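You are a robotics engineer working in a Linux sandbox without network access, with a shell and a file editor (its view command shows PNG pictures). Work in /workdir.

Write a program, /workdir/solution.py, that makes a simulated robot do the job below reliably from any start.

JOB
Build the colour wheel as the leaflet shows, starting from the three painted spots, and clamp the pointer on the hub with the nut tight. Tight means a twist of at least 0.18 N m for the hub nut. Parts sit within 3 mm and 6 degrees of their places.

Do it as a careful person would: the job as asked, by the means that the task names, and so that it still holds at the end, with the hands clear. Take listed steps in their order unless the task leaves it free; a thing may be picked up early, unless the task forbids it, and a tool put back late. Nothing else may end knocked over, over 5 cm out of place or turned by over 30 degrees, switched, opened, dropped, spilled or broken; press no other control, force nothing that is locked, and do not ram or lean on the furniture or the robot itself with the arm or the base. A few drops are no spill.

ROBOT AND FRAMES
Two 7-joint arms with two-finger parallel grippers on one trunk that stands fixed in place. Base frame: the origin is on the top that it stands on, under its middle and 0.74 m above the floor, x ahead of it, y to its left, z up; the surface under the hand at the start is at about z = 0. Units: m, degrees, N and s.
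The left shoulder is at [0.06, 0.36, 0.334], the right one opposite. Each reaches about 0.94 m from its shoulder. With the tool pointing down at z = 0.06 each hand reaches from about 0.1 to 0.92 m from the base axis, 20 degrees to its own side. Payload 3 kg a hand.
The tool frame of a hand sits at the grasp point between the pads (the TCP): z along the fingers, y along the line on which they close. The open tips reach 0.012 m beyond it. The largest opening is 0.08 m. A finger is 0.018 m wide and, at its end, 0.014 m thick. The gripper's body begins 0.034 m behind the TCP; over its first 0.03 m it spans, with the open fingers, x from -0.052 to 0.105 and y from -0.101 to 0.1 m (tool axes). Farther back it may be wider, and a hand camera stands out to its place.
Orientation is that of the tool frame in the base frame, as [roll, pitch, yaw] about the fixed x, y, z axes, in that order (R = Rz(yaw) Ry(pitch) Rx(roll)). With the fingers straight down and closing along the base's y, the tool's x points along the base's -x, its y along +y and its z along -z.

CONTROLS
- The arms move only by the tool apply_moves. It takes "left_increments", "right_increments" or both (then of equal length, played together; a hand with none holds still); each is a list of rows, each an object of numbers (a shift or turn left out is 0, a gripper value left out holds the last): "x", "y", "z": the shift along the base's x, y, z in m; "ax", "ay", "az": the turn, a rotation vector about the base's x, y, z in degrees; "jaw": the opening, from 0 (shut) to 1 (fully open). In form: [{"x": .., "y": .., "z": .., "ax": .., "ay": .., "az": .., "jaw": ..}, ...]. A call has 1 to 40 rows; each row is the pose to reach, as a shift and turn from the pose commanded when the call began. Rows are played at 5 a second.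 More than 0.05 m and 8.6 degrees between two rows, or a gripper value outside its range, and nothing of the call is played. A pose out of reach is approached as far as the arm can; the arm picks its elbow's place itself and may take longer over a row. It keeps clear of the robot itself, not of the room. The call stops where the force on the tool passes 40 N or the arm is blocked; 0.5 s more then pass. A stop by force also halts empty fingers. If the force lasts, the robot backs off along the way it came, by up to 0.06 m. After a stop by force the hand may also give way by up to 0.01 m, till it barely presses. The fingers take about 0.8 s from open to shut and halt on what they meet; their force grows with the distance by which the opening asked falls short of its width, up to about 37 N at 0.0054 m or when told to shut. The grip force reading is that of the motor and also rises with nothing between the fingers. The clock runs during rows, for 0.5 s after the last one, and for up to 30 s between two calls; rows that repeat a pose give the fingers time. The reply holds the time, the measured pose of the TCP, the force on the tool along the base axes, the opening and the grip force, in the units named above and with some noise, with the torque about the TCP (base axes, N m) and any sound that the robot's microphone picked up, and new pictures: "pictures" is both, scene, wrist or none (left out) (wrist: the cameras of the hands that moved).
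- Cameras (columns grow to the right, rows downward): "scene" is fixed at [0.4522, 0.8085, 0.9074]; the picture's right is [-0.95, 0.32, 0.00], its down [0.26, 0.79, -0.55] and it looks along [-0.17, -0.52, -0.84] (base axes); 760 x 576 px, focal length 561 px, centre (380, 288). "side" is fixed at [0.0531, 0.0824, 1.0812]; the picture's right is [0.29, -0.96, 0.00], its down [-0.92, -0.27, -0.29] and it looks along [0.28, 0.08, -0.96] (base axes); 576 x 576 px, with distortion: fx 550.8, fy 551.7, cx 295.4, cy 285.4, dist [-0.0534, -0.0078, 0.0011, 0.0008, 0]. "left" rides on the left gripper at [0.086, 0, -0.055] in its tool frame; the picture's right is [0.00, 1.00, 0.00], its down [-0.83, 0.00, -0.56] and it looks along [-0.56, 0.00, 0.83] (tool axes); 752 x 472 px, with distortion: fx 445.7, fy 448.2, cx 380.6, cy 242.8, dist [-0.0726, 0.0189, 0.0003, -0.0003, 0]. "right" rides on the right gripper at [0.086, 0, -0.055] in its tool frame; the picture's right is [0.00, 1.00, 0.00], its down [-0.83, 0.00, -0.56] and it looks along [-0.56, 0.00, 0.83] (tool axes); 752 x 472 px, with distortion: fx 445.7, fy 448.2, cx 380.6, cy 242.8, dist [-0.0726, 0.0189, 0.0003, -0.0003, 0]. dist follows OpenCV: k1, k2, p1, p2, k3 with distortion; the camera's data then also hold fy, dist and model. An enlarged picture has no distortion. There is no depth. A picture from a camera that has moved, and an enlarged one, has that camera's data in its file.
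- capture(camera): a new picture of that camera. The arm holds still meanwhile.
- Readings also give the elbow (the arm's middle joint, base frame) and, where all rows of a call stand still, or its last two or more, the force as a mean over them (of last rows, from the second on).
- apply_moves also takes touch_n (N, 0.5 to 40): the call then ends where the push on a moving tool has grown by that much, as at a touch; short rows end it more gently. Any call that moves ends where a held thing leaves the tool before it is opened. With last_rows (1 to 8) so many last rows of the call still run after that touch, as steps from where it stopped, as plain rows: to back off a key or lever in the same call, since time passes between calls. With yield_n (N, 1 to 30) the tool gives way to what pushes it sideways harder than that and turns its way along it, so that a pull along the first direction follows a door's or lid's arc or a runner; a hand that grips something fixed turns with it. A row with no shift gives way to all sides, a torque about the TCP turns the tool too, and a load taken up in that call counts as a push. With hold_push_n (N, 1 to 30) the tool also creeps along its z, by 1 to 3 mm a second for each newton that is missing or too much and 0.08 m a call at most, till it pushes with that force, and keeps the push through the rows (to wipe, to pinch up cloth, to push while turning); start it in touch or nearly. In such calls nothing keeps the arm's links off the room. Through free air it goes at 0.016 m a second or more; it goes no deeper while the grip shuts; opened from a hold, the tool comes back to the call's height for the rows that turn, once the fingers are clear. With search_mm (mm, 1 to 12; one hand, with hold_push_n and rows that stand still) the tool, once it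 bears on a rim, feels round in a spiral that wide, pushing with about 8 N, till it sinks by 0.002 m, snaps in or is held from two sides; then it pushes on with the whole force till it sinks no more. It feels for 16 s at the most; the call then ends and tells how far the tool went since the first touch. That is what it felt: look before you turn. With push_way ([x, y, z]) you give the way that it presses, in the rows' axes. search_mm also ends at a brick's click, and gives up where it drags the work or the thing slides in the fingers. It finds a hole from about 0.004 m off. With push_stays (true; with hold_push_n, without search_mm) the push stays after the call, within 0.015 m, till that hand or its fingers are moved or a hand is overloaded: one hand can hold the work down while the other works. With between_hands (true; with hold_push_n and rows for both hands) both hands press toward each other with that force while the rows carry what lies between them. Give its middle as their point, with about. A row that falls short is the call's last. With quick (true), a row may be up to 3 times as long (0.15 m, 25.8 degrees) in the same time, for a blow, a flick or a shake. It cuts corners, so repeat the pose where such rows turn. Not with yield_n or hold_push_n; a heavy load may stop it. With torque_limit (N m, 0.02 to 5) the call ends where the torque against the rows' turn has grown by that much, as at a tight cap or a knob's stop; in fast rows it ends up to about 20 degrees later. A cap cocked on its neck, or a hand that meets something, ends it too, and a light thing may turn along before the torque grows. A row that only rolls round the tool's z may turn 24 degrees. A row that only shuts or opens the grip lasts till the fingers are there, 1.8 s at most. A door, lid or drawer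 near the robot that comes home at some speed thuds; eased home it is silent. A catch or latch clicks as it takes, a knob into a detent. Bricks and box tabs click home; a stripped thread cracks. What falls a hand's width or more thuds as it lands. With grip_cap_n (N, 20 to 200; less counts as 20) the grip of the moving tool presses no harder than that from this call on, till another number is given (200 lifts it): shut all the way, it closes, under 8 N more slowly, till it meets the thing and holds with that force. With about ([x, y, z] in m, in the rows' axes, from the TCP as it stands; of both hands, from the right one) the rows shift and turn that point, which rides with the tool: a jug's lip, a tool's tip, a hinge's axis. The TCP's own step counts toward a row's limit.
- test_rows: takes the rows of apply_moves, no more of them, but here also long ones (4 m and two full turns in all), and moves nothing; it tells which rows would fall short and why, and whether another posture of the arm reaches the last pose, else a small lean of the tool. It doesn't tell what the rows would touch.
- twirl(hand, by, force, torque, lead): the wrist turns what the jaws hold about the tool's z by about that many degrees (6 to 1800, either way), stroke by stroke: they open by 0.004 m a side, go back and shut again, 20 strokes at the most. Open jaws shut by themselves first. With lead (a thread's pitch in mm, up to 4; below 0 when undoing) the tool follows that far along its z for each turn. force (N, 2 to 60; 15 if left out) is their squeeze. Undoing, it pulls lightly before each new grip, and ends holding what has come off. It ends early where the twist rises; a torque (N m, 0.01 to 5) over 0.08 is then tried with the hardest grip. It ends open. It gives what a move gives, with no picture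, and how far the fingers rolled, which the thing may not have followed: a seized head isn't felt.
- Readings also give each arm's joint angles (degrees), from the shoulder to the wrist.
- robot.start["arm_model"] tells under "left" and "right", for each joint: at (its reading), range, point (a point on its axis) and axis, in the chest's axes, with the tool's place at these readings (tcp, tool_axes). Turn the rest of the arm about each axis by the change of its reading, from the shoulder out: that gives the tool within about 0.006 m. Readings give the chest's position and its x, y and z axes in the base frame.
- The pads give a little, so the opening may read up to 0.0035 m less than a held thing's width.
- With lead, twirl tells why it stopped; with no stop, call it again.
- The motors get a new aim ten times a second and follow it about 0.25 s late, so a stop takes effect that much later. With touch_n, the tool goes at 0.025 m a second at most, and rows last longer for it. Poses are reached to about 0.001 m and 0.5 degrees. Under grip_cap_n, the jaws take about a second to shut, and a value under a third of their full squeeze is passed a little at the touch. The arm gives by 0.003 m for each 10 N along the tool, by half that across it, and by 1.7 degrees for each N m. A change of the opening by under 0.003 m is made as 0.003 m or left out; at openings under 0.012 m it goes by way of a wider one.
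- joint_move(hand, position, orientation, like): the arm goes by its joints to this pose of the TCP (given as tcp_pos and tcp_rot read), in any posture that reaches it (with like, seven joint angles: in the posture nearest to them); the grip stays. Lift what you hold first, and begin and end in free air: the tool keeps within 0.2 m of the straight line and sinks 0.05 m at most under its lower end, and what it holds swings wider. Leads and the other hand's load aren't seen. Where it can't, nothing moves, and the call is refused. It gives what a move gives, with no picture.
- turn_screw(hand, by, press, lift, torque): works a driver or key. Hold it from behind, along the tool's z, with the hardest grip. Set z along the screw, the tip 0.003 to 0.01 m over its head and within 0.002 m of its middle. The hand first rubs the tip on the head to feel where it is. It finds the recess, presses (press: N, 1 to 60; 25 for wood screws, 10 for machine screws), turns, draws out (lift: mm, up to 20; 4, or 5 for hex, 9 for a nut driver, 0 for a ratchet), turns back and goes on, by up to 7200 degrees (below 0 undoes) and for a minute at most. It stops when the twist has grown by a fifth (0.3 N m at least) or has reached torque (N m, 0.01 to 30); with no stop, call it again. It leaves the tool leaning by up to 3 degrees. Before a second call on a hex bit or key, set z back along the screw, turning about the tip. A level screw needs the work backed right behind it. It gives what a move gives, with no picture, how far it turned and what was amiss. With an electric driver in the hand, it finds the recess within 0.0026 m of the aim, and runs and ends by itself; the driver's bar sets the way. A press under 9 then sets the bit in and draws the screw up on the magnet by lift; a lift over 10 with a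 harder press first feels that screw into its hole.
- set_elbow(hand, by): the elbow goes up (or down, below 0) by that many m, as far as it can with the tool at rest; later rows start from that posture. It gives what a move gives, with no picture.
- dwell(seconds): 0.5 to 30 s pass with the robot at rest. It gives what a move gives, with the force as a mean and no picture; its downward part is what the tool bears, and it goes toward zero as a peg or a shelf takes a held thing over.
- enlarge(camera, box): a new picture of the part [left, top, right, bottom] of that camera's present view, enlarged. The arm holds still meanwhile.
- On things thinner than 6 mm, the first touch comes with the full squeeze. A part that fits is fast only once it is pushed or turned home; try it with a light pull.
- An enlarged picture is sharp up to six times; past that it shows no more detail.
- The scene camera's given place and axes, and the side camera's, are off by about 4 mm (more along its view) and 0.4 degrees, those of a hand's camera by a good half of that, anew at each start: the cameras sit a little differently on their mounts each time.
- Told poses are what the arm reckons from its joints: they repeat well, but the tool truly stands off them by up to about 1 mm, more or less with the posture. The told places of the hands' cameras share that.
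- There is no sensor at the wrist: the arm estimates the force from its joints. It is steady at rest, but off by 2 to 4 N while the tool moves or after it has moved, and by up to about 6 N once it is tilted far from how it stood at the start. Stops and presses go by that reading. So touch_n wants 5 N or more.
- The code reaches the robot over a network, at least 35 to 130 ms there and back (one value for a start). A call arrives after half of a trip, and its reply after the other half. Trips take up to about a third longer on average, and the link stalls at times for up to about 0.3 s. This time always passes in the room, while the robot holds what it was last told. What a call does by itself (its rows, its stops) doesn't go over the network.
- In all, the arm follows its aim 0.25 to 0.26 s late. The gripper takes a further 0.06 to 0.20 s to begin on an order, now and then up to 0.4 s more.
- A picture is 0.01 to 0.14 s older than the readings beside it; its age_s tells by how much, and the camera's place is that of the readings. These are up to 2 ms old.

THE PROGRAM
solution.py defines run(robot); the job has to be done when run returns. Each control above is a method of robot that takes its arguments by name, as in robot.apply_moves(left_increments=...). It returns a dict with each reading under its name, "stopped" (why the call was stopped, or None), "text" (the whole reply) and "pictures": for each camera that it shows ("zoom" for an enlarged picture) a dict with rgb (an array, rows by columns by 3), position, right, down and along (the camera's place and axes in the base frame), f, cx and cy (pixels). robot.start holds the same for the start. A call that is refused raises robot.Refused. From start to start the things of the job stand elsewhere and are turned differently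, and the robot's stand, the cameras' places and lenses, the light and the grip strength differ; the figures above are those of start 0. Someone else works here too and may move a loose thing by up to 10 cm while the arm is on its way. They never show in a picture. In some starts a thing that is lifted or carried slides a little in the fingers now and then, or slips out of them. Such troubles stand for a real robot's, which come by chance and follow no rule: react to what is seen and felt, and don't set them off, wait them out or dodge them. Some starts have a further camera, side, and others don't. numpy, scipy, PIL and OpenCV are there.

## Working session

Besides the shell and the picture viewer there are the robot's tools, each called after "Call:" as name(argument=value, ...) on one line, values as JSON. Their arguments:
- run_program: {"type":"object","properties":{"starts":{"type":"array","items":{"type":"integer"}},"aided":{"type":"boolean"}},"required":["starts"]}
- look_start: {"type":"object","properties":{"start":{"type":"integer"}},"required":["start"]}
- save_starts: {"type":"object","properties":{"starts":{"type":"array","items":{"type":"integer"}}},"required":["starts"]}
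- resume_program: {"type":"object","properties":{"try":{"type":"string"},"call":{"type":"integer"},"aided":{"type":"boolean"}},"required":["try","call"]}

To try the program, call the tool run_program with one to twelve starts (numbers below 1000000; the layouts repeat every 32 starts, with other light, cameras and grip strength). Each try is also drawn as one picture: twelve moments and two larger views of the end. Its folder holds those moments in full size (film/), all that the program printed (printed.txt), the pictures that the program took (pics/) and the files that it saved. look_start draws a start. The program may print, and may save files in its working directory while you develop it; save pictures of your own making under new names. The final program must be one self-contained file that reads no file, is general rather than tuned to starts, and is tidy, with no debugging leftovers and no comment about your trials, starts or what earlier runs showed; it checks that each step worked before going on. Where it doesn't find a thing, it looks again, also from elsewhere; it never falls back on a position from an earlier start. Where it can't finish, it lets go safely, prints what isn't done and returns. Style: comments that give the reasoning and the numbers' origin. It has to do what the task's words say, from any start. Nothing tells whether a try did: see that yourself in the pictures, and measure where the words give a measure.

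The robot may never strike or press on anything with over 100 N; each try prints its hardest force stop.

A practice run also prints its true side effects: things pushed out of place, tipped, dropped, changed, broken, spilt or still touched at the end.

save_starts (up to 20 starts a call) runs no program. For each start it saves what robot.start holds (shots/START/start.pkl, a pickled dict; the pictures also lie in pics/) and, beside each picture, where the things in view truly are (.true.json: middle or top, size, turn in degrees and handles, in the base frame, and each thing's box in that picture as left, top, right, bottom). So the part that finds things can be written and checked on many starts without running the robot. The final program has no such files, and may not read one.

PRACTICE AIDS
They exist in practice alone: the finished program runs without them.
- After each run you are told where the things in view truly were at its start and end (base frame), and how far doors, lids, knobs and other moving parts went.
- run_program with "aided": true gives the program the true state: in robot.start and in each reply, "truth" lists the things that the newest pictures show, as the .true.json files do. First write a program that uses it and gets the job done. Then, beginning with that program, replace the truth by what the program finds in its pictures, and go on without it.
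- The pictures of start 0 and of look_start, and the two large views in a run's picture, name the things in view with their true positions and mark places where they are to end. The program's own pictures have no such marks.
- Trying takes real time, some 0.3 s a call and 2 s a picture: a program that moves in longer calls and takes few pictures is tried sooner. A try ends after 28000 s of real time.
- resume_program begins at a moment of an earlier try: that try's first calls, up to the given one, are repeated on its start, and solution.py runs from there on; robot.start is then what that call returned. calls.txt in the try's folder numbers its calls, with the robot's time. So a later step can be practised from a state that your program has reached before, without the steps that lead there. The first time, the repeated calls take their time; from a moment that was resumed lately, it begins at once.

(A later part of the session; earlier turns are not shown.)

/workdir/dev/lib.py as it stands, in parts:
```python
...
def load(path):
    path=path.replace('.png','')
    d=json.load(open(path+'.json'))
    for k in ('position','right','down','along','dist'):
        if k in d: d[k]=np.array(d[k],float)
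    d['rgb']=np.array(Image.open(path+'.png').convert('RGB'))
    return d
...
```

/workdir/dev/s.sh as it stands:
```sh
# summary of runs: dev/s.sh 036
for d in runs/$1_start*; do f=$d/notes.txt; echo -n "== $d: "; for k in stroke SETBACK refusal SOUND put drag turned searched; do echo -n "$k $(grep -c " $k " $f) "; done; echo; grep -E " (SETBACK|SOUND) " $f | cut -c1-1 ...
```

Call:
run_program(starts=[2069,2101,2052,2050,2054,2056,2059,2067,2072,2074,2075,2079], aided=true)

```text
start 2069: the program ran to its end; ended at 1016 s after 640 calls; force stops 0; side effects: none; picture: runs/051_start2069/film.png
truly, at the start (base frame, m): colour wheel disc middle [0.341, 0.25, 0.028], turned -91.0 degrees; primrose tint tile middle [0.342, -0.176, 0.011], turned 113.0 degrees; peach tint tile middle [0.417, -0.016, 0.011], turned 87.0 degrees; rose tint tile middle [0.476, 0.669, 0.011], turned -18.0 degrees; lilac tint tile middle [0.217, -0.045, 0.011], turned -91.0 degrees; sky tint tile middle [0.298, 0.046, 0.011], turned -91.0 degrees; mint tint tile middle [0.394, 0.549, 0.011], turned -73.0 degrees; yellow hue tile middle [0.203, 0.464, 0.011], turned -139.0 degrees; yellow orange hue tile middle [0.305, 0.548, 0.011], turned -91.0 degrees; orange hue tile middle [0.297, -0.046, 0.011], turned -91.0 degrees; red orange hue tile middle [0.306, 0.64, 0.011], turned -91.0 degrees; red hue tile middle [0.389, 0.057, 0.011], turned -6.0 degrees; red violet hue tile middle [0.384, 0.455, 0.011], turned -91.0 degrees; violet hue tile middle [0.468, -0.117, 0.011], turned -35.0 degrees; blue violet hue tile middle [0.225, 0.549, 0.011], turned -91.0 degrees; blue hue tile middle [0.213, -0.198, 0.01], turned -44.0 degrees
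truly, at the end (base frame, m): colour wheel disc middle [0.341, 0.252, 0.028], turned -110.0 degrees; primrose tint tile middle [0.383, 0.237, 0.02], turned -110.0 degrees; peach tint tile middle [0.349, 0.208, 0.02], turned -170.0 degrees; rose tint tile middle [0.307, 0.224, 0.02], turned 129.0 degrees; lilac tint tile middle [0.299, 0.268, 0.02], turned 70.0 degrees; sky tint tile middle [0.333, 0.296, 0.02], turned 10.0 degrees; mint tint tile middle [0.375, 0.281, 0.02], turned -50.0 degrees; yellow hue tile middle [0.441, 0.215, 0.02], turned -110.0 degrees; yellow orange hue tile middle [0.409, 0.17, 0.02], turned -140.0 degrees; orange hue tile middle [0.359, 0.146, 0.02], turned -170.0 degrees; red orange hue tile middle [0.304, 0.152, 0.02], turned 160.0 degrees; red hue tile middle [0.259, 0.184, 0.02], turned 130.0 degrees; red violet hue tile middle [0.235, 0.234, 0.02], turned 100.0 degrees; violet hue tile middle [0.241, 0.289, 0.02], turned 70.0 degrees; blue violet hue tile middle [0.273, 0.334, 0.02], turned 39.0 degrees; blue hue tile middle [0.323, 0.357, 0.02], turned 10.0 degrees
real 1399 cpu 99 pictures 112 seated 20 tight True grip 41.8

start 2101: the program ran to its end; ended at 969 s after 608 calls; force stops 0; side effects: none; picture: runs/051_start2101/film.png
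truly, at the start (base frame, m): colour wheel disc middle [0.341, 0.25, 0.028], turned -91.0 degrees; primrose tint tile middle [0.342, -0.176, 0.011], turned 113.0 degrees; peach tint tile middle [0.417, -0.016, 0.011], turned 87.0 degrees; rose tint tile middle [0.476, 0.669, 0.011], turned -18.0 degrees; lilac tint tile middle [0.217, -0.045, 0.011], turned -91.0 degrees; sky tint tile middle [0.298, 0.046, 0.011], turned -91.0 degrees; mint tint tile middle [0.394, 0.548, 0.011], turned -73.0 degrees; yellow hue tile middle [0.203, 0.464, 0.011], turned -139.0 degrees; yellow orange hue tile middle [0.305, 0.548, 0.011], turned -91.0 degrees; orange hue tile middle [0.297, -0.046, 0.011], turned -91.0 degrees; red orange hue tile middle [0.306, 0.64, 0.011], turned -91.0 degrees; red hue tile middle [0.389, 0.056, 0.011], turned -6.0 degrees; red violet hue tile middle [0.384, 0.455, 0.011], turned -91.0 degrees; violet hue tile middle [0.468, -0.117, 0.011], turned -35.0 degrees; blue violet hue tile middle [0.225, 0.549, 0.011], turned -91.0 degrees; blue hue tile middle [0.213, -0.198, 0.01], turned -44.0 degrees
truly, at the end (base frame, m): colour wheel disc middle [0.341, 0.25, 0.028], turned -110.0 degrees; primrose tint tile middle [0.383, 0.235, 0.02], turned -110.0 degrees; peach tint tile middle [0.349, 0.206, 0.02], turned -169.0 degrees; rose tint tile middle [0.307, 0.22, 0.02], turned 130.0 degrees; lilac tint tile middle [0.299, 0.264, 0.02], turned 70.0 degrees; sky tint tile middle [0.333, 0.294, 0.02], turned 11.0 degrees; mint tint tile middle [0.375, 0.278, 0.02], turned -50.0 degrees; yellow hue tile middle [0.442, 0.213, 0.02], turned -110.0 degrees; yellow orange hue tile middle [0.41, 0.168, 0.02], turned -140.0 degrees; orange hue tile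 middle [0.36, 0.144, 0.02], turned -170.0 degrees; red orange hue tile middle [0.305, 0.149, 0.02], turned 160.0 degrees; red hue tile middle [0.26, 0.18, 0.02], turned 130.0 degrees; red violet hue tile middle [0.236, 0.23, 0.02], turned 100.0 degrees; violet hue tile middle [0.24, 0.286, 0.02], turned 71.0 degrees; blue violet hue tile middle [0.272, 0.331, 0.02], turned 40.0 degrees; blue hue tile middle [0.321, 0.355, 0.02], turned 10.0 degrees
real 1341 cpu 92 pictures 105 seated 20 tight True grip 33.8

start 2052: the program ran to its end; ended at 1165 s after 680 calls; force stops 0; side effects: none; picture: runs/051_start2052/film.png
truly, at the start (base frame, m): colour wheel disc middle [0.305, 0.25, 0.028], turned -90.0 degrees; primrose tint tile middle [0.431, -0.007, 0.011], turned 50.0 degrees; peach tint tile middle [0.306, -0.031, 0.011], turned -156.0 degrees; rose tint tile middle [0.31, 0.573, 0.011], turned -2.0 degrees; lilac tint tile middle [0.128, -0.063, 0.009], turned -126.0 degrees; sky tint tile middle [0.265, 0.045, 0.011], turned -90.0 degrees; mint tint tile middle [0.265, 0.455, 0.011], turned -90.0 degrees; yellow hue tile middle [0.185, 0.455, 0.011], turned -90.0 degrees; yellow orange hue tile middle [0.422, 0.671, 0.011], turned -161.0 degrees; orange hue tile middle [0.465, -0.093, 0.011], turned 86.0 degrees; red orange hue tile middle [0.27, 0.673, 0.011], turned -178.0 degrees; red hue tile middle [0.345, 0.045, 0.011], turned -90.0 degrees; red violet hue tile middle [0.345, 0.455, 0.011], turned -90.0 degrees; violet hue tile middle [0.359, -0.184, 0.011], turned 5.0 degrees; blue violet hue tile middle [0.161, 0.547, 0.011], turned -157.0 degrees; blue hue tile middle [0.231, -0.193, 0.01], turned -14.0 degrees
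truly, at the end (base frame, m): colour wheel disc middle [0.306, 0.253, 0.028], turned -90.0 degrees; primrose tint tile middle [0.35, 0.252, 0.02], turned -90.0 degrees; peach tint tile middle [0.328, 0.214, 0.02], turned -150.0 degrees; rose tint tile middle [0.284, 0.214, 0.02], turned 150.0 degrees; lilac tint tile middle [0.262, 0.253, 0.02], turned 90.0 degrees; sky tint tile middle [0.284, 0.291, 0.02], turned 30.0 degrees; mint tint tile middle [0.329, 0.291, 0.02], turned -30.0 degrees; yellow hue tile middle [0.413, 0.252, 0.02], turned -90.0 degrees; yellow orange hue tile middle [0.398, 0.199, 0.02], turned -120.0 degrees; orange hue tile middle [0.359, 0.16, 0.02], turned -150.0 degrees; red orange hue tile middle [0.306, 0.146, 0.02], turned 180.0 degrees; red hue tile middle [0.252, 0.161, 0.02], turned 150.0 degrees; red violet hue tile middle [0.213, 0.2, 0.02], turned 120.0 degrees; violet hue tile middle [0.199, 0.253, 0.02], turned 90.0 degrees; blue violet hue tile middle [0.214, 0.307, 0.02], turned 60.0 degrees; blue hue tile middle [0.253, 0.346, 0.02], turned 30.0 degrees
real 1572 cpu 115 pictures 117 seated 20 tight True grip 29.7

start 2050: the program ran to its end; ended at 1086 s after 661 calls; force stops 0; side effects: none; picture: runs/051_start2050/film.png
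truly, at the start (base frame, m): colour wheel disc middle [0.355, 0.2, 0.028], turned -90.0 degrees; primrose tint tile middle [0.295, -0.244, 0.01], turned 80.0 degrees; peach tint tile middle [0.335, -0.109, 0.011], turned 135.0 degrees; rose tint tile middle [0.455, 0.628, 0.011], turned 111.0 degrees; lilac tint tile middle [0.246, -0.108, 0.011], turned -138.0 degrees; sky tint tile middle [0.48, 0.0, 0.011], turned -120.0 degrees; mint tint tile middle [0.315, 0.405, 0.011], turned -90.0 degrees; yellow hue tile middle [0.235, 0.405, 0.011], turned -90.0 degrees; yellow orange hue tile middle [0.282, 0.498, 0.011], turned 176.0 degrees; orange hue tile middle [0.371, -0.231, 0.011], turned 53.0 degrees; red orange hue tile middle [0.301, 0.616, 0.011], turned 87.0 degrees; red hue tile middle [0.331, -0.036, 0.011], turned 172.0 degrees; red violet hue tile middle [0.395, 0.405, 0.011], turned -90.0 degrees; violet hue tile middle [0.5, -0.16, 0.011], turned 30.0 degrees; blue violet hue tile middle [0.181, 0.496, 0.009], turned -28.0 degrees; blue hue tile middle [0.184, -0.237, 0.01], turned 20.0 degrees
truly, at the end (base frame, m): colour wheel disc middle [0.355, 0.202, 0.028], turned -90.0 degrees; primrose tint tile middle [0.399, 0.202, 0.02], turned -90.0 degrees; peach tint tile middle [0.378, 0.163, 0.02], turned -150.0 degrees; rose tint tile middle [0.333, 0.164, 0.02], turned 149.0 degrees; lilac tint tile middle [0.311, 0.203, 0.02], turned 90.0 degrees; sky tint tile middle [0.333, 0.241, 0.02], turned 30.0 degrees; mint tint tile middle [0.377, 0.241, 0.02], turned -30.0 degrees; yellow hue tile middle [0.462, 0.202, 0.02], turned -90.0 degrees; yellow orange hue tile middle [0.448, 0.149, 0.02], turned -120.0 degrees; orange hue tile middle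 [0.409, 0.109, 0.02], turned -150.0 degrees; red orange hue tile middle [0.355, 0.095, 0.02], turned -180.0 degrees; red hue tile middle [0.301, 0.109, 0.02], turned 150.0 degrees; red violet hue tile middle [0.262, 0.149, 0.02], turned 120.0 degrees; violet hue tile middle [0.248, 0.202, 0.02], turned 90.0 degrees; blue violet hue tile middle [0.262, 0.256, 0.02], turned 60.0 degrees; blue hue tile middle [0.302, 0.295, 0.02], turned 30.0 degrees
real 1463 cpu 110 pictures 118 seated 20 tight True grip 37.7

start 2054: the program ran to its end; ended at 1107 s after 680 calls; force stops 0; side effects: none; picture: runs/051_start2054/film.png
truly, at the start (base frame, m): colour wheel disc middle [0.355, 0.3, 0.028], turned -90.0 degrees; primrose tint tile middle [0.315, -0.089, 0.011], turned -90.0 degrees; peach tint tile middle [0.527, -0.015, 0.009], turned 101.0 degrees; rose tint tile middle [0.395, 0.597, 0.011], turned -90.0 degrees; lilac tint tile middle [0.381, -0.072, 0.011], turned -108.0 degrees; sky tint tile middle [0.315, 0.095, 0.011], turned -90.0 degrees; mint tint tile middle [0.318, 0.495, 0.011], turned 125.0 degrees; yellow hue tile middle [0.229, 0.497, 0.011], turned -58.0 degrees; yellow orange hue tile middle [0.318, 0.61, 0.011], turned 153.0 degrees; orange hue tile middle [0.487, -0.114, 0.011], turned -56.0 degrees; red orange hue tile middle [0.33, 0.73, 0.011], turned 143.0 degrees; red hue tile middle [0.395, 0.095, 0.011], turned -90.0 degrees; red violet hue tile middle [0.395, 0.505, 0.011], turned -90.0 degrees; violet hue tile middle [0.449, -0.022, 0.011], turned -88.0 degrees; blue violet hue tile middle [0.235, 0.597, 0.011], turned -90.0 degrees; blue hue tile middle [0.216, -0.125, 0.011], turned -67.0 degrees
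truly, at the end (base frame, m): colour wheel disc middle [0.355, 0.299, 0.028], turned -81.0 degrees; primrose tint tile middle [0.399, 0.306, 0.02], turned -81.0 degrees; peach tint tile middle [0.383, 0.265, 0.02], turned -141.0 degrees; rose tint tile middle [0.338, 0.258, 0.02], turned 159.0 degrees; lilac tint tile middle [0.311, 0.292, 0.02], turned 99.0 degrees; sky tint tile middle [0.326, 0.334, 0.02], turned 39.0 degrees; mint tint tile middle [0.371, 0.341, 0.02], turned -21.0 degrees; yellow hue tile middle [0.461, 0.315, 0.02], turned -81.0 degrees; yellow orange hue tile middle [0.455, 0.26, 0.02], turned -111.0 degrees; orange hue tile middle [0.422, 0.215, 0.02], turned -141.0 degrees; red orange hue tile middle [0.371, 0.193, 0.02], turned -171.0 degrees; red hue tile middle [0.316, 0.2, 0.02], turned 159.0 degrees; red violet hue tile middle [0.271, 0.233, 0.02], turned 128.0 degrees; violet hue tile middle [0.249, 0.283, 0.02], turned 99.0 degrees; blue violet hue tile middle [0.255, 0.338, 0.02], turned 69.0 degrees; blue hue tile middle [0.288, 0.383, 0.02], turned 39.0 degrees
real 1513 cpu 108 pictures 117 seated 20 tight True grip 42.7

start 2056: the program ran to its end; ended at 1290 s after 794 calls; force stops 1, the hardest at 40 N; side effects: none; picture: runs/051_start2056/film.png
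truly, at the start (base frame, m): colour wheel disc middle [0.272, 0.208, 0.028], turned 90.0 degrees; primrose tint tile middle [0.265, -0.189, 0.011], turned -90.0 degrees; peach tint tile middle [0.379, -0.086, 0.011], turned 124.0 degrees; rose tint tile middle [0.345, 0.497, 0.011], turned -90.0 degrees; lilac tint tile middle [0.146, -0.087, 0.011], turned -150.0 degrees; sky tint tile middle [0.256, -0.034, 0.011], turned -153.0 degrees; mint tint tile middle [0.265, 0.405, 0.011], turned -90.0 degrees; yellow hue tile middle [0.197, 0.4, 0.011], turned 81.0 degrees; yellow orange hue tile middle [0.225, 0.511, 0.011], turned 164.0 degrees; orange hue tile middle [0.423, 0.001, 0.011], turned 156.0 degrees; red orange hue tile middle [0.308, 0.599, 0.011], turned -170.0 degrees; red hue tile middle [0.345, -0.005, 0.011], turned -90.0 degrees; red violet hue tile middle [0.345, 0.405, 0.011], turned -90.0 degrees; violet hue tile middle [0.39, -0.18, 0.011], turned -165.0 degrees; blue violet hue tile middle [0.132, 0.497, 0.01], turned 134.0 degrees; blue hue tile middle [0.184, -0.224, 0.011], turned 101.0 degrees
truly, at the end (base frame, m): colour wheel disc middle [0.269, 0.21, 0.028], turned 92.0 degrees; primrose tint tile middle [0.225, 0.209, 0.02], turned 92.0 degrees; peach tint tile middle [0.245, 0.247, 0.02], turned 32.0 degrees; rose tint tile middle [0.29, 0.249, 0.02], turned -28.0 degrees; lilac tint tile middle [0.314, 0.212, 0.02], turned -88.0 degrees; sky tint tile middle [0.293, 0.172, 0.02], turned -148.0 degrees; mint tint tile middle [0.248, 0.171, 0.02], turned 152.0 degrees; yellow hue tile middle [0.162, 0.206, 0.02], turned 92.0 degrees; yellow orange hue tile middle [0.174, 0.26, 0.02], turned 62.0 degrees; orange hue tile middle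 [0.212, 0.301, 0.02], turned 32.0 degrees; red orange hue tile middle [0.265, 0.317, 0.02], turned 2.0 degrees; red hue tile middle [0.32, 0.304, 0.02], turned -28.0 degrees; red violet hue tile middle [0.36, 0.267, 0.02], turned -58.0 degrees; violet hue tile middle [0.376, 0.213, 0.02], turned -88.0 degrees; blue violet hue tile middle [0.364, 0.159, 0.02], turned -118.0 degrees; blue hue tile middle [0.326, 0.119, 0.02], turned -148.0 degrees
real 1753 cpu 166 pictures 133 seated 20 tight True grip 30.7

start 2059: the program ran to its end; ended at 975 s after 616 calls; force stops 0; side effects: none; picture: runs/051_start2059/film.png
truly, at the start (base frame, m): colour wheel disc middle [0.355, 0.2, 0.028], turned -90.0 degrees; primrose tint tile middle [0.315, -0.189, 0.011], turned -90.0 degrees; peach tint tile middle [0.501, -0.147, 0.011], turned 40.0 degrees; rose tint tile middle [0.531, 0.512, 0.009], turned 121.0 degrees; lilac tint tile middle [0.234, -0.139, 0.011], turned -19.0 degrees; sky tint tile middle [0.315, -0.005, 0.011], turned -90.0 degrees; mint tint tile middle [0.315, 0.405, 0.011], turned -90.0 degrees; yellow hue tile middle [0.235, 0.405, 0.011], turned -90.0 degrees; yellow orange hue tile middle [0.312, 0.483, 0.011], turned -163.0 degrees; orange hue tile middle [0.332, -0.092, 0.011], turned 111.0 degrees; red orange hue tile middle [0.315, 0.589, 0.011], turned -90.0 degrees; red hue tile middle [0.472, 0.003, 0.011], turned 61.0 degrees; red violet hue tile middle [0.42, 0.608, 0.011], turned -86.0 degrees; violet hue tile middle [0.405, -0.235, 0.011], turned 133.0 degrees; blue violet hue tile middle [0.198, 0.539, 0.011], turned -27.0 degrees; blue hue tile middle [0.242, -0.221, 0.011], turned 11.0 degrees
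truly, at the end (base frame, m): colour wheel disc middle [0.354, 0.201, 0.028], turned -90.0 degrees; primrose tint tile middle [0.398, 0.2, 0.02], turned -91.0 degrees; peach tint tile middle [0.375, 0.162, 0.02], turned -151.0 degrees; rose tint tile middle [0.331, 0.162, 0.02], turned 150.0 degrees; lilac tint tile middle [0.309, 0.201, 0.02], turned 89.0 degrees; sky tint tile middle [0.331, 0.24, 0.02], turned 30.0 degrees; mint tint tile middle [0.377, 0.239, 0.02], turned -30.0 degrees; yellow hue tile middle [0.461, 0.2, 0.02], turned -90.0 degrees; yellow orange hue tile middle [0.446, 0.146, 0.02], turned -120.0 degrees; orange hue tile middle [0.406, 0.108, 0.02], turned -150.0 degrees; red orange hue tile middle [0.353, 0.093, 0.02], turned 180.0 degrees; red hue tile middle [0.3, 0.108, 0.02], turned 150.0 degrees; red violet hue tile middle [0.261, 0.147, 0.02], turned 120.0 degrees; violet hue tile middle [0.247, 0.202, 0.02], turned 90.0 degrees; blue violet hue tile middle [0.261, 0.255, 0.02], turned 60.0 degrees; blue hue tile middle [0.301, 0.294, 0.02], turned 30.0 degrees
real 1364 cpu 93 pictures 108 seated 20 tight True grip 34.6

start 2067: the program ran to its end; ended at 1124 s after 686 calls; force stops 2, the hardest at 40 N; side effects: none; picture: runs/051_start2067/film.png
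truly, at the start (base frame, m): colour wheel disc middle [0.33, 0.28, 0.028], turned -88.0 degrees; primrose tint tile middle [0.302, -0.11, 0.011], turned -88.0 degrees; peach tint tile middle [0.466, -0.044, 0.011], turned -168.0 degrees; rose tint tile middle [0.361, 0.578, 0.011], turned -88.0 degrees; lilac tint tile middle [0.219, -0.021, 0.011], turned -88.0 degrees; sky tint tile middle [0.296, 0.096, 0.011], turned -8.0 degrees; mint tint tile middle [0.284, 0.484, 0.011], turned -88.0 degrees; yellow hue tile middle [0.232, 0.474, 0.011], turned -91.0 degrees; yellow orange hue tile middle [0.281, 0.576, 0.011], turned -88.0 degrees; orange hue tile middle [0.299, -0.018, 0.011], turned -88.0 degrees; red orange hue tile middle [0.298, 0.694, 0.011], turned 157.0 degrees; red hue tile middle [0.376, 0.076, 0.011], turned -88.0 degrees; red violet hue tile middle [0.364, 0.486, 0.011], turned -88.0 degrees; violet hue tile middle [0.367, -0.038, 0.011], turned -4.0 degrees; blue violet hue tile middle [0.201, 0.573, 0.011], turned -88.0 degrees; blue hue tile middle [0.203, -0.107, 0.011], turned 148.0 degrees
truly, at the end (base frame, m): colour wheel disc middle [0.327, 0.28, 0.028], turned -107.0 degrees; primrose tint tile middle [0.37, 0.267, 0.02], turned -107.0 degrees; peach tint tile middle [0.337, 0.237, 0.02], turned -167.0 degrees; rose tint tile middle [0.295, 0.249, 0.02], turned 133.0 degrees; lilac tint tile middle [0.284, 0.293, 0.02], turned 73.0 degrees; sky tint tile middle [0.318, 0.323, 0.02], turned 13.0 degrees; mint tint tile middle [0.36, 0.31, 0.02], turned -47.0 degrees; yellow hue tile middle [0.429, 0.248, 0.02], turned -107.0 degrees; yellow orange hue tile middle [0.4, 0.201, 0.02], turned -137.0 degrees; orange hue tile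 middle [0.351, 0.176, 0.02], turned -167.0 degrees; red orange hue tile middle [0.296, 0.178, 0.02], turned 163.0 degrees; red hue tile middle [0.249, 0.207, 0.02], turned 133.0 degrees; red violet hue tile middle [0.223, 0.256, 0.02], turned 103.0 degrees; violet hue tile middle [0.225, 0.311, 0.02], turned 73.0 degrees; blue violet hue tile middle [0.255, 0.359, 0.02], turned 43.0 degrees; blue hue tile middle [0.303, 0.384, 0.02], turned 13.0 degrees
real 1571 cpu 120 pictures 118 seated 20 tight True grip 26.8

start 2072: the program ran to its end; ended at 1065 s after 647 calls; force stops 0; side effects: none; picture: runs/051_start2072/film.png
truly, at the start (base frame, m): colour wheel disc middle [0.355, 0.2, 0.028], turned -90.0 degrees; primrose tint tile middle [0.286, -0.225, 0.011], turned 82.0 degrees; peach tint tile middle [0.45, 0.007, 0.011], turned -174.0 degrees; rose tint tile middle [0.395, 0.497, 0.011], turned -90.0 degrees; lilac tint tile middle [0.235, -0.097, 0.011], turned -90.0 degrees; sky tint tile middle [0.334, -0.002, 0.011], turned -177.0 degrees; mint tint tile middle [0.315, 0.405, 0.011], turned -90.0 degrees; yellow hue tile middle [0.235, 0.405, 0.011], turned -90.0 degrees; yellow orange hue tile middle [0.298, 0.493, 0.011], turned -2.0 degrees; orange hue tile middle [0.315, -0.097, 0.011], turned -90.0 degrees; red orange hue tile middle [0.294, 0.596, 0.011], turned 92.0 degrees; red hue tile middle [0.493, -0.185, 0.011], turned -86.0 degrees; red violet hue tile middle [0.356, 0.626, 0.011], turned -96.0 degrees; violet hue tile middle [0.399, -0.223, 0.011], turned 164.0 degrees; blue violet hue tile middle [0.217, 0.509, 0.011], turned -3.0 degrees; blue hue tile middle [0.213, -0.207, 0.011], turned 64.0 degrees
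truly, at the end (base frame, m): colour wheel disc middle [0.356, 0.202, 0.028], turned -109.0 degrees; primrose tint tile middle [0.398, 0.187, 0.02], turned -109.0 degrees; peach tint tile middle [0.365, 0.158, 0.02], turned -169.0 degrees; rose tint tile middle [0.323, 0.173, 0.02], turned 131.0 degrees; lilac tint tile middle [0.315, 0.217, 0.02], turned 71.0 degrees; sky tint tile middle [0.349, 0.246, 0.02], turned 11.0 degrees; mint tint tile middle [0.391, 0.231, 0.02], turned -49.0 degrees; yellow hue tile middle [0.457, 0.167, 0.02], turned -109.0 degrees; yellow orange hue tile middle [0.426, 0.121, 0.02], turned -139.0 degrees; orange hue tile middle [0.376, 0.096, 0.02], turned -169.0 degrees; red orange hue tile middle [0.321, 0.101, 0.02], turned 161.0 degrees; red hue tile middle [0.276, 0.132, 0.02], turned 131.0 degrees; red violet hue tile middle [0.251, 0.182, 0.02], turned 101.0 degrees; violet hue tile middle [0.256, 0.238, 0.02], turned 71.0 degrees; blue violet hue tile middle [0.286, 0.283, 0.02], turned 41.0 degrees; blue hue tile middle [0.337, 0.307, 0.02], turned 11.0 degrees
real 1489 cpu 103 pictures 113 seated 20 tight True grip 32.7

start 2074: the program ran to its end; ended at 1103 s after 677 calls; force stops 0; side effects: none; picture: runs/051_start2074/film.png
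truly, at the start (base frame, m): colour wheel disc middle [0.312, 0.298, 0.028], turned -1.0 degrees; primrose tint tile middle [0.336, -0.077, 0.011], turned -124.0 degrees; peach tint tile middle [0.413, 0.006, 0.011], turned 95.0 degrees; rose tint tile middle [0.497, 0.72, 0.011], turned 113.0 degrees; lilac tint tile middle [0.311, 0.018, 0.011], turned -139.0 degrees; sky tint tile middle [0.315, 0.095, 0.011], turned -90.0 degrees; mint tint tile middle [0.304, 0.49, 0.011], turned -91.0 degrees; yellow hue tile middle [0.362, 0.51, 0.011], turned 84.0 degrees; yellow orange hue tile middle [0.209, 0.507, 0.011], turned -153.0 degrees; orange hue tile middle [0.481, 0.093, 0.011], turned 81.0 degrees; red orange hue tile middle [0.315, 0.689, 0.011], turned -90.0 degrees; red hue tile middle [0.38, 0.113, 0.011], turned 176.0 degrees; red violet hue tile middle [0.422, 0.505, 0.011], turned -91.0 degrees; violet hue tile middle [0.457, -0.136, 0.011], turned -19.0 degrees; blue violet hue tile middle [0.39, 0.602, 0.011], turned -130.0 degrees; blue hue tile middle [0.192, -0.096, 0.011], turned 145.0 degrees
truly, at the end (base frame, m): colour wheel disc middle [0.315, 0.298, 0.028], turned 19.0 degrees; primrose tint tile middle [0.301, 0.34, 0.02], turned 19.0 degrees; peach tint tile middle [0.344, 0.332, 0.02], turned -41.0 degrees; rose tint tile middle [0.358, 0.289, 0.02], turned -101.0 degrees; lilac tint tile middle [0.33, 0.256, 0.02], turned -161.0 degrees; sky tint tile middle [0.286, 0.264, 0.02], turned 139.0 degrees; mint tint tile middle [0.272, 0.306, 0.02], turned 79.0 degrees; yellow hue tile middle [0.28, 0.4, 0.02], turned 19.0 degrees; yellow orange hue tile middle [0.335, 0.403, 0.02], turned -11.0 degrees; orange hue tile middle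 [0.385, 0.379, 0.02], turned -41.0 degrees; red orange hue tile middle [0.416, 0.333, 0.02], turned -71.0 degrees; red hue tile middle [0.42, 0.278, 0.02], turned -101.0 degrees; red violet hue tile middle [0.395, 0.228, 0.02], turned -131.0 degrees; violet hue tile middle [0.349, 0.197, 0.02], turned -161.0 degrees; blue violet hue tile middle [0.295, 0.194, 0.02], turned 169.0 degrees; blue hue tile middle [0.244, 0.218, 0.02], turned 139.0 degrees
real 1514 cpu 108 pictures 117 seated 20 tight True grip 38.8

start 2075: the program ran to its end; ended at 1007 s after 613 calls; force stops 0; side effects: none; picture: runs/051_start2075/film.png
truly, at the start (base frame, m): colour wheel disc middle [0.34, 0.183, 0.028], turned -91.0 degrees; primrose tint tile middle [0.301, -0.233, 0.011], turned -97.0 degrees; peach tint tile middle [0.337, -0.049, 0.011], turned 173.0 degrees; rose tint tile middle [0.402, 0.492, 0.011], turned 66.0 degrees; lilac tint tile middle [0.213, -0.133, 0.011], turned 10.0 degrees; sky tint tile middle [0.374, -0.198, 0.011], turned -138.0 degrees; mint tint tile middle [0.305, 0.378, 0.011], turned -43.0 degrees; yellow hue tile middle [0.207, 0.366, 0.011], turned -175.0 degrees; yellow orange hue tile middle [0.304, 0.481, 0.011], turned -91.0 degrees; orange hue tile middle [0.504, -0.129, 0.01], turned 100.0 degrees; red orange hue tile middle [0.34, 0.606, 0.011], turned 77.0 degrees; red hue tile middle [0.419, -0.005, 0.011], turned 171.0 degrees; red violet hue tile middle [0.383, 0.388, 0.011], turned -91.0 degrees; violet hue tile middle [0.471, -0.234, 0.011], turned 58.0 degrees; blue violet hue tile middle [0.214, 0.481, 0.011], turned -101.0 degrees; blue hue tile middle [0.197, -0.209, 0.011], turned -23.0 degrees
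truly, at the end (base frame, m): colour wheel disc middle [0.339, 0.184, 0.028], turned -91.0 degrees; primrose tint tile middle [0.383, 0.184, 0.02], turned -91.0 degrees; peach tint tile middle [0.361, 0.146, 0.02], turned -151.0 degrees; rose tint tile middle [0.316, 0.145, 0.02], turned 149.0 degrees; lilac tint tile middle [0.295, 0.185, 0.02], turned 89.0 degrees; sky tint tile middle [0.317, 0.223, 0.02], turned 30.0 degrees; mint tint tile middle [0.361, 0.223, 0.02], turned -31.0 degrees; yellow hue tile middle [0.446, 0.183, 0.02], turned -91.0 degrees; yellow orange hue tile middle [0.431, 0.13, 0.02], turned -121.0 degrees; orange hue tile middle [0.391, 0.091, 0.02], turned -151.0 degrees; red orange hue tile middle [0.338, 0.077, 0.02], turned 179.0 degrees; red hue tile middle [0.284, 0.093, 0.02], turned 149.0 degrees; red violet hue tile middle [0.246, 0.132, 0.02], turned 119.0 degrees; violet hue tile middle [0.232, 0.186, 0.02], turned 90.0 degrees; blue violet hue tile middle [0.246, 0.239, 0.02], turned 60.0 degrees; blue hue tile middle [0.285, 0.278, 0.02], turned 29.0 degrees
real 1411 cpu 100 pictures 107 seated 20 tight True grip 21.9

start 2079: the program ran to its end; ended at 1131 s after 674 calls; force stops 0; side effects: none; picture: runs/051_start2079/film.png
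truly, at the start (base frame, m): colour wheel disc middle [0.355, 0.3, 0.028], turned -90.0 degrees; primrose tint tile middle [0.366, -0.109, 0.011], turned -141.0 degrees; peach tint tile middle [0.387, -0.024, 0.011], turned -130.0 degrees; rose tint tile middle [0.341, 0.491, 0.011], turned 86.0 degrees; lilac tint tile middle [0.181, -0.034, 0.009], turned 79.0 degrees; sky tint tile middle [0.465, 0.096, 0.011], turned -86.0 degrees; mint tint tile middle [0.408, 0.498, 0.011], turned -96.0 degrees; yellow hue tile middle [0.182, 0.487, 0.01], turned 10.0 degrees; yellow orange hue tile middle [0.334, 0.602, 0.011], turned 98.0 degrees; orange hue tile middle [0.293, 0.041, 0.011], turned 138.0 degrees; red orange hue tile middle [0.328, 0.689, 0.011], turned -170.0 degrees; red hue tile middle [0.472, -0.059, 0.011], turned -27.0 degrees; red violet hue tile middle [0.527, 0.668, 0.01], turned -90.0 degrees; violet hue tile middle [0.452, -0.141, 0.011], turned 33.0 degrees; blue violet hue tile middle [0.191, 0.595, 0.011], turned -178.0 degrees; blue hue tile middle [0.251, -0.126, 0.011], turned -129.0 degrees
truly, at the end (base frame, m): colour wheel disc middle [0.353, 0.302, 0.028], turned -99.0 degrees; primrose tint tile middle [0.397, 0.295, 0.02], turned -99.0 degrees; peach tint tile middle [0.369, 0.26, 0.02], turned -160.0 degrees; rose tint tile middle [0.324, 0.267, 0.02], turned 141.0 degrees; lilac tint tile middle [0.309, 0.309, 0.02], turned 81.0 degrees; sky tint tile middle [0.337, 0.343, 0.02], turned 21.0 degrees; mint tint tile middle [0.382, 0.336, 0.02], turned -39.0 degrees; yellow hue tile middle [0.458, 0.285, 0.02], turned -99.0 degrees; yellow orange hue tile middle [0.436, 0.235, 0.02], turned -129.0 degrees; orange hue tile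 middle [0.391, 0.202, 0.02], turned -159.0 degrees; red orange hue tile middle [0.335, 0.196, 0.02], turned 171.0 degrees; red hue tile middle [0.285, 0.219, 0.02], turned 141.0 degrees; red violet hue tile middle [0.252, 0.264, 0.02], turned 111.0 degrees; violet hue tile middle [0.247, 0.319, 0.02], turned 81.0 degrees; blue violet hue tile middle [0.27, 0.369, 0.02], turned 51.0 degrees; blue hue tile middle [0.314, 0.402, 0.02], turned 21.0 degrees
real 1537 cpu 106 pictures 115 seated 20 tight True grip 29.8
```

```bash
cd /workdir && sh dev/s.sh 051 5 | cut -c1-130; grep -c " barred " runs/051_*/notes.txt | tr '\n' ' '; python3 - <<'E'
import glob,pickle
for d in sorted(glob.glob('/workdir/runs/051_*')+glob.glob('/workdir/runs/048_*')):
    S=pickle.load(open(d+'/states.pkl','rb')); n=max(S,key=lambda k:S[k]['idle']); print(d[-13:],S[n]['idle'],'@',n,end='; ')
E
```

```text
== runs/051_start2050: stroke 21 SETBACK 2 refusal 25 SOUND 0 put 2 drag 0 turned 0 searched 0 
214 386s c63 SETBACK why=a part slipped out of the fingers
428 739s c99 SETBACK why=a part slipped out of the fingers
== runs/051_start2052: stroke 21 SETBACK 0 refusal 18 SOUND 0 put 2 drag 0 turned 4 searched 0 
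== runs/051_start2054: stroke 21 SETBACK 3 refusal 43 SOUND 0 put 0 drag 0 turned 2 searched 0 
65 154s c44 SETBACK why=a part slipped out of the fingers
131 270s c55 SETBACK why=a part slipped out of the fingers
138 283s c57 SETBACK why=the orange is not in its place
== runs/051_start2056: stroke 21 SETBACK 5 refusal 47 SOUND 0 put 4 drag 0 turned 2 searched 0 
318 578s c102 SETBACK why=a part slipped out of the fingers
349 651s c117 SETBACK why=a part slipped out of the fingers
429 774s c134 SETBACK why=a part slipped out of the fingers
518 911s c151 SETBACK why=a part slipped out of the fingers
551 967s c159 SETBACK why=a part slipped out of the fingers
== runs/051_start2059: stroke 21 SETBACK 1 refusal 31 SOUND 0 put 1 drag 0 turned 0 searched 0 
286 484s c69 SETBACK why=the fingers did not close on the peach
== runs/051_start2067: stroke 22 SETBACK 4 refusal 25 SOUND 0 put 1 drag 0 turned 1 searched 0 
227 407s c65 SETBACK why=stopped (left hand): the held thing left the tool; the commanded pose is now the measured one
228 408s c65 SETBACK why=a part slipped out of the fingers
417 713s c96 SETBACK why=a part slipped out of the fingers
450 775s c109 SETBACK why=a part slipped out of the fingers
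== runs/051_start2069: stroke 21 SETBACK 1 refusal 26 SOUND 0 put 1 drag 0 turned 1 searched 0 
101 202s c48 SETBACK why=the fingers did not close on the orange
== runs/051_start2072: stroke 22 SETBACK 0 refusal 22 SOUND 0 put 2 drag 0 turned 1 searched 0 
== runs/051_start2074: stroke 21 SETBACK 1 refusal 34 SOUND 0 put 2 drag 0 turned 2 searched 0 
87 191s c48 SETBACK why=a part slipped out of the fingers
== runs/051_start2075: stroke 21 SETBACK 1 refusal 33 SOUND 0 put 0 drag 0 turned 0 searched 0 
48 122s c44 SETBACK why=a part slipped out of the fingers
== runs/051_start2079: stroke 21 SETBACK 0 refusal 26 SOUND 0 put 2 drag 0 turned 3 searched 0 
== runs/051_start2101: stroke 21 SETBACK 0 refusal 26 SOUND 0 put 0 drag 0 turned 1 searched 0 
runs/051_start2050/notes.txt:0 runs/051_start2052/notes.txt:0 runs/051_start2054/notes.txt:0 runs/051_start2056/notes.txt:0 runs/051_start2059/notes.txt:0 runs/051_start2067/notes.txt:0 runs/051_start2069/notes.txt:0 runs/051_start2072/notes.txt:0 runs/051_start2074/notes.txt:0 runs/051_start2075/notes.txt:0 runs/051_start2079/notes.txt:0 runs/051_start2101/notes.txt:0 ns/048_start0 5 @ 108; s/048_start10 4 @ 78; s/048_start12 4 @ 98; s/048_start13 3 @ 44; s/048_start14 7 @ 131; s/048_start20 4 @ 112; s/048_start29 5 @ 174; ns/048_start3 4 @ 118; ns/048_start4 12 @ 342; ns/048_start5 4 @ 359; ns/048_start7 4 @ 49; ns/048_start9 3 @ 45; 051_start2050 3 @ 43; 051_start2052 4 @ 111; 051_start2054 5 @ 150; 051_start2056 8 @ 361; 051_start2059 3 @ 43; 051_start2067 5 @ 476; 051_start2069 5 @ 289; 051_start2072 5 @ 111; 051_start2074 7 @ 68; 051_start2075 5 @ 62; 051_start2079 4 @ 398; 051_start2101 3 @ 46; 
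```

```bash
cd /workdir && python3 dev/final.py && cmp solution.py dev/final_051.py && echo identical; grep -c "truth\|open(\|pickle" solution.py
```

```text
2036 lines; longest 110
identical
0
```

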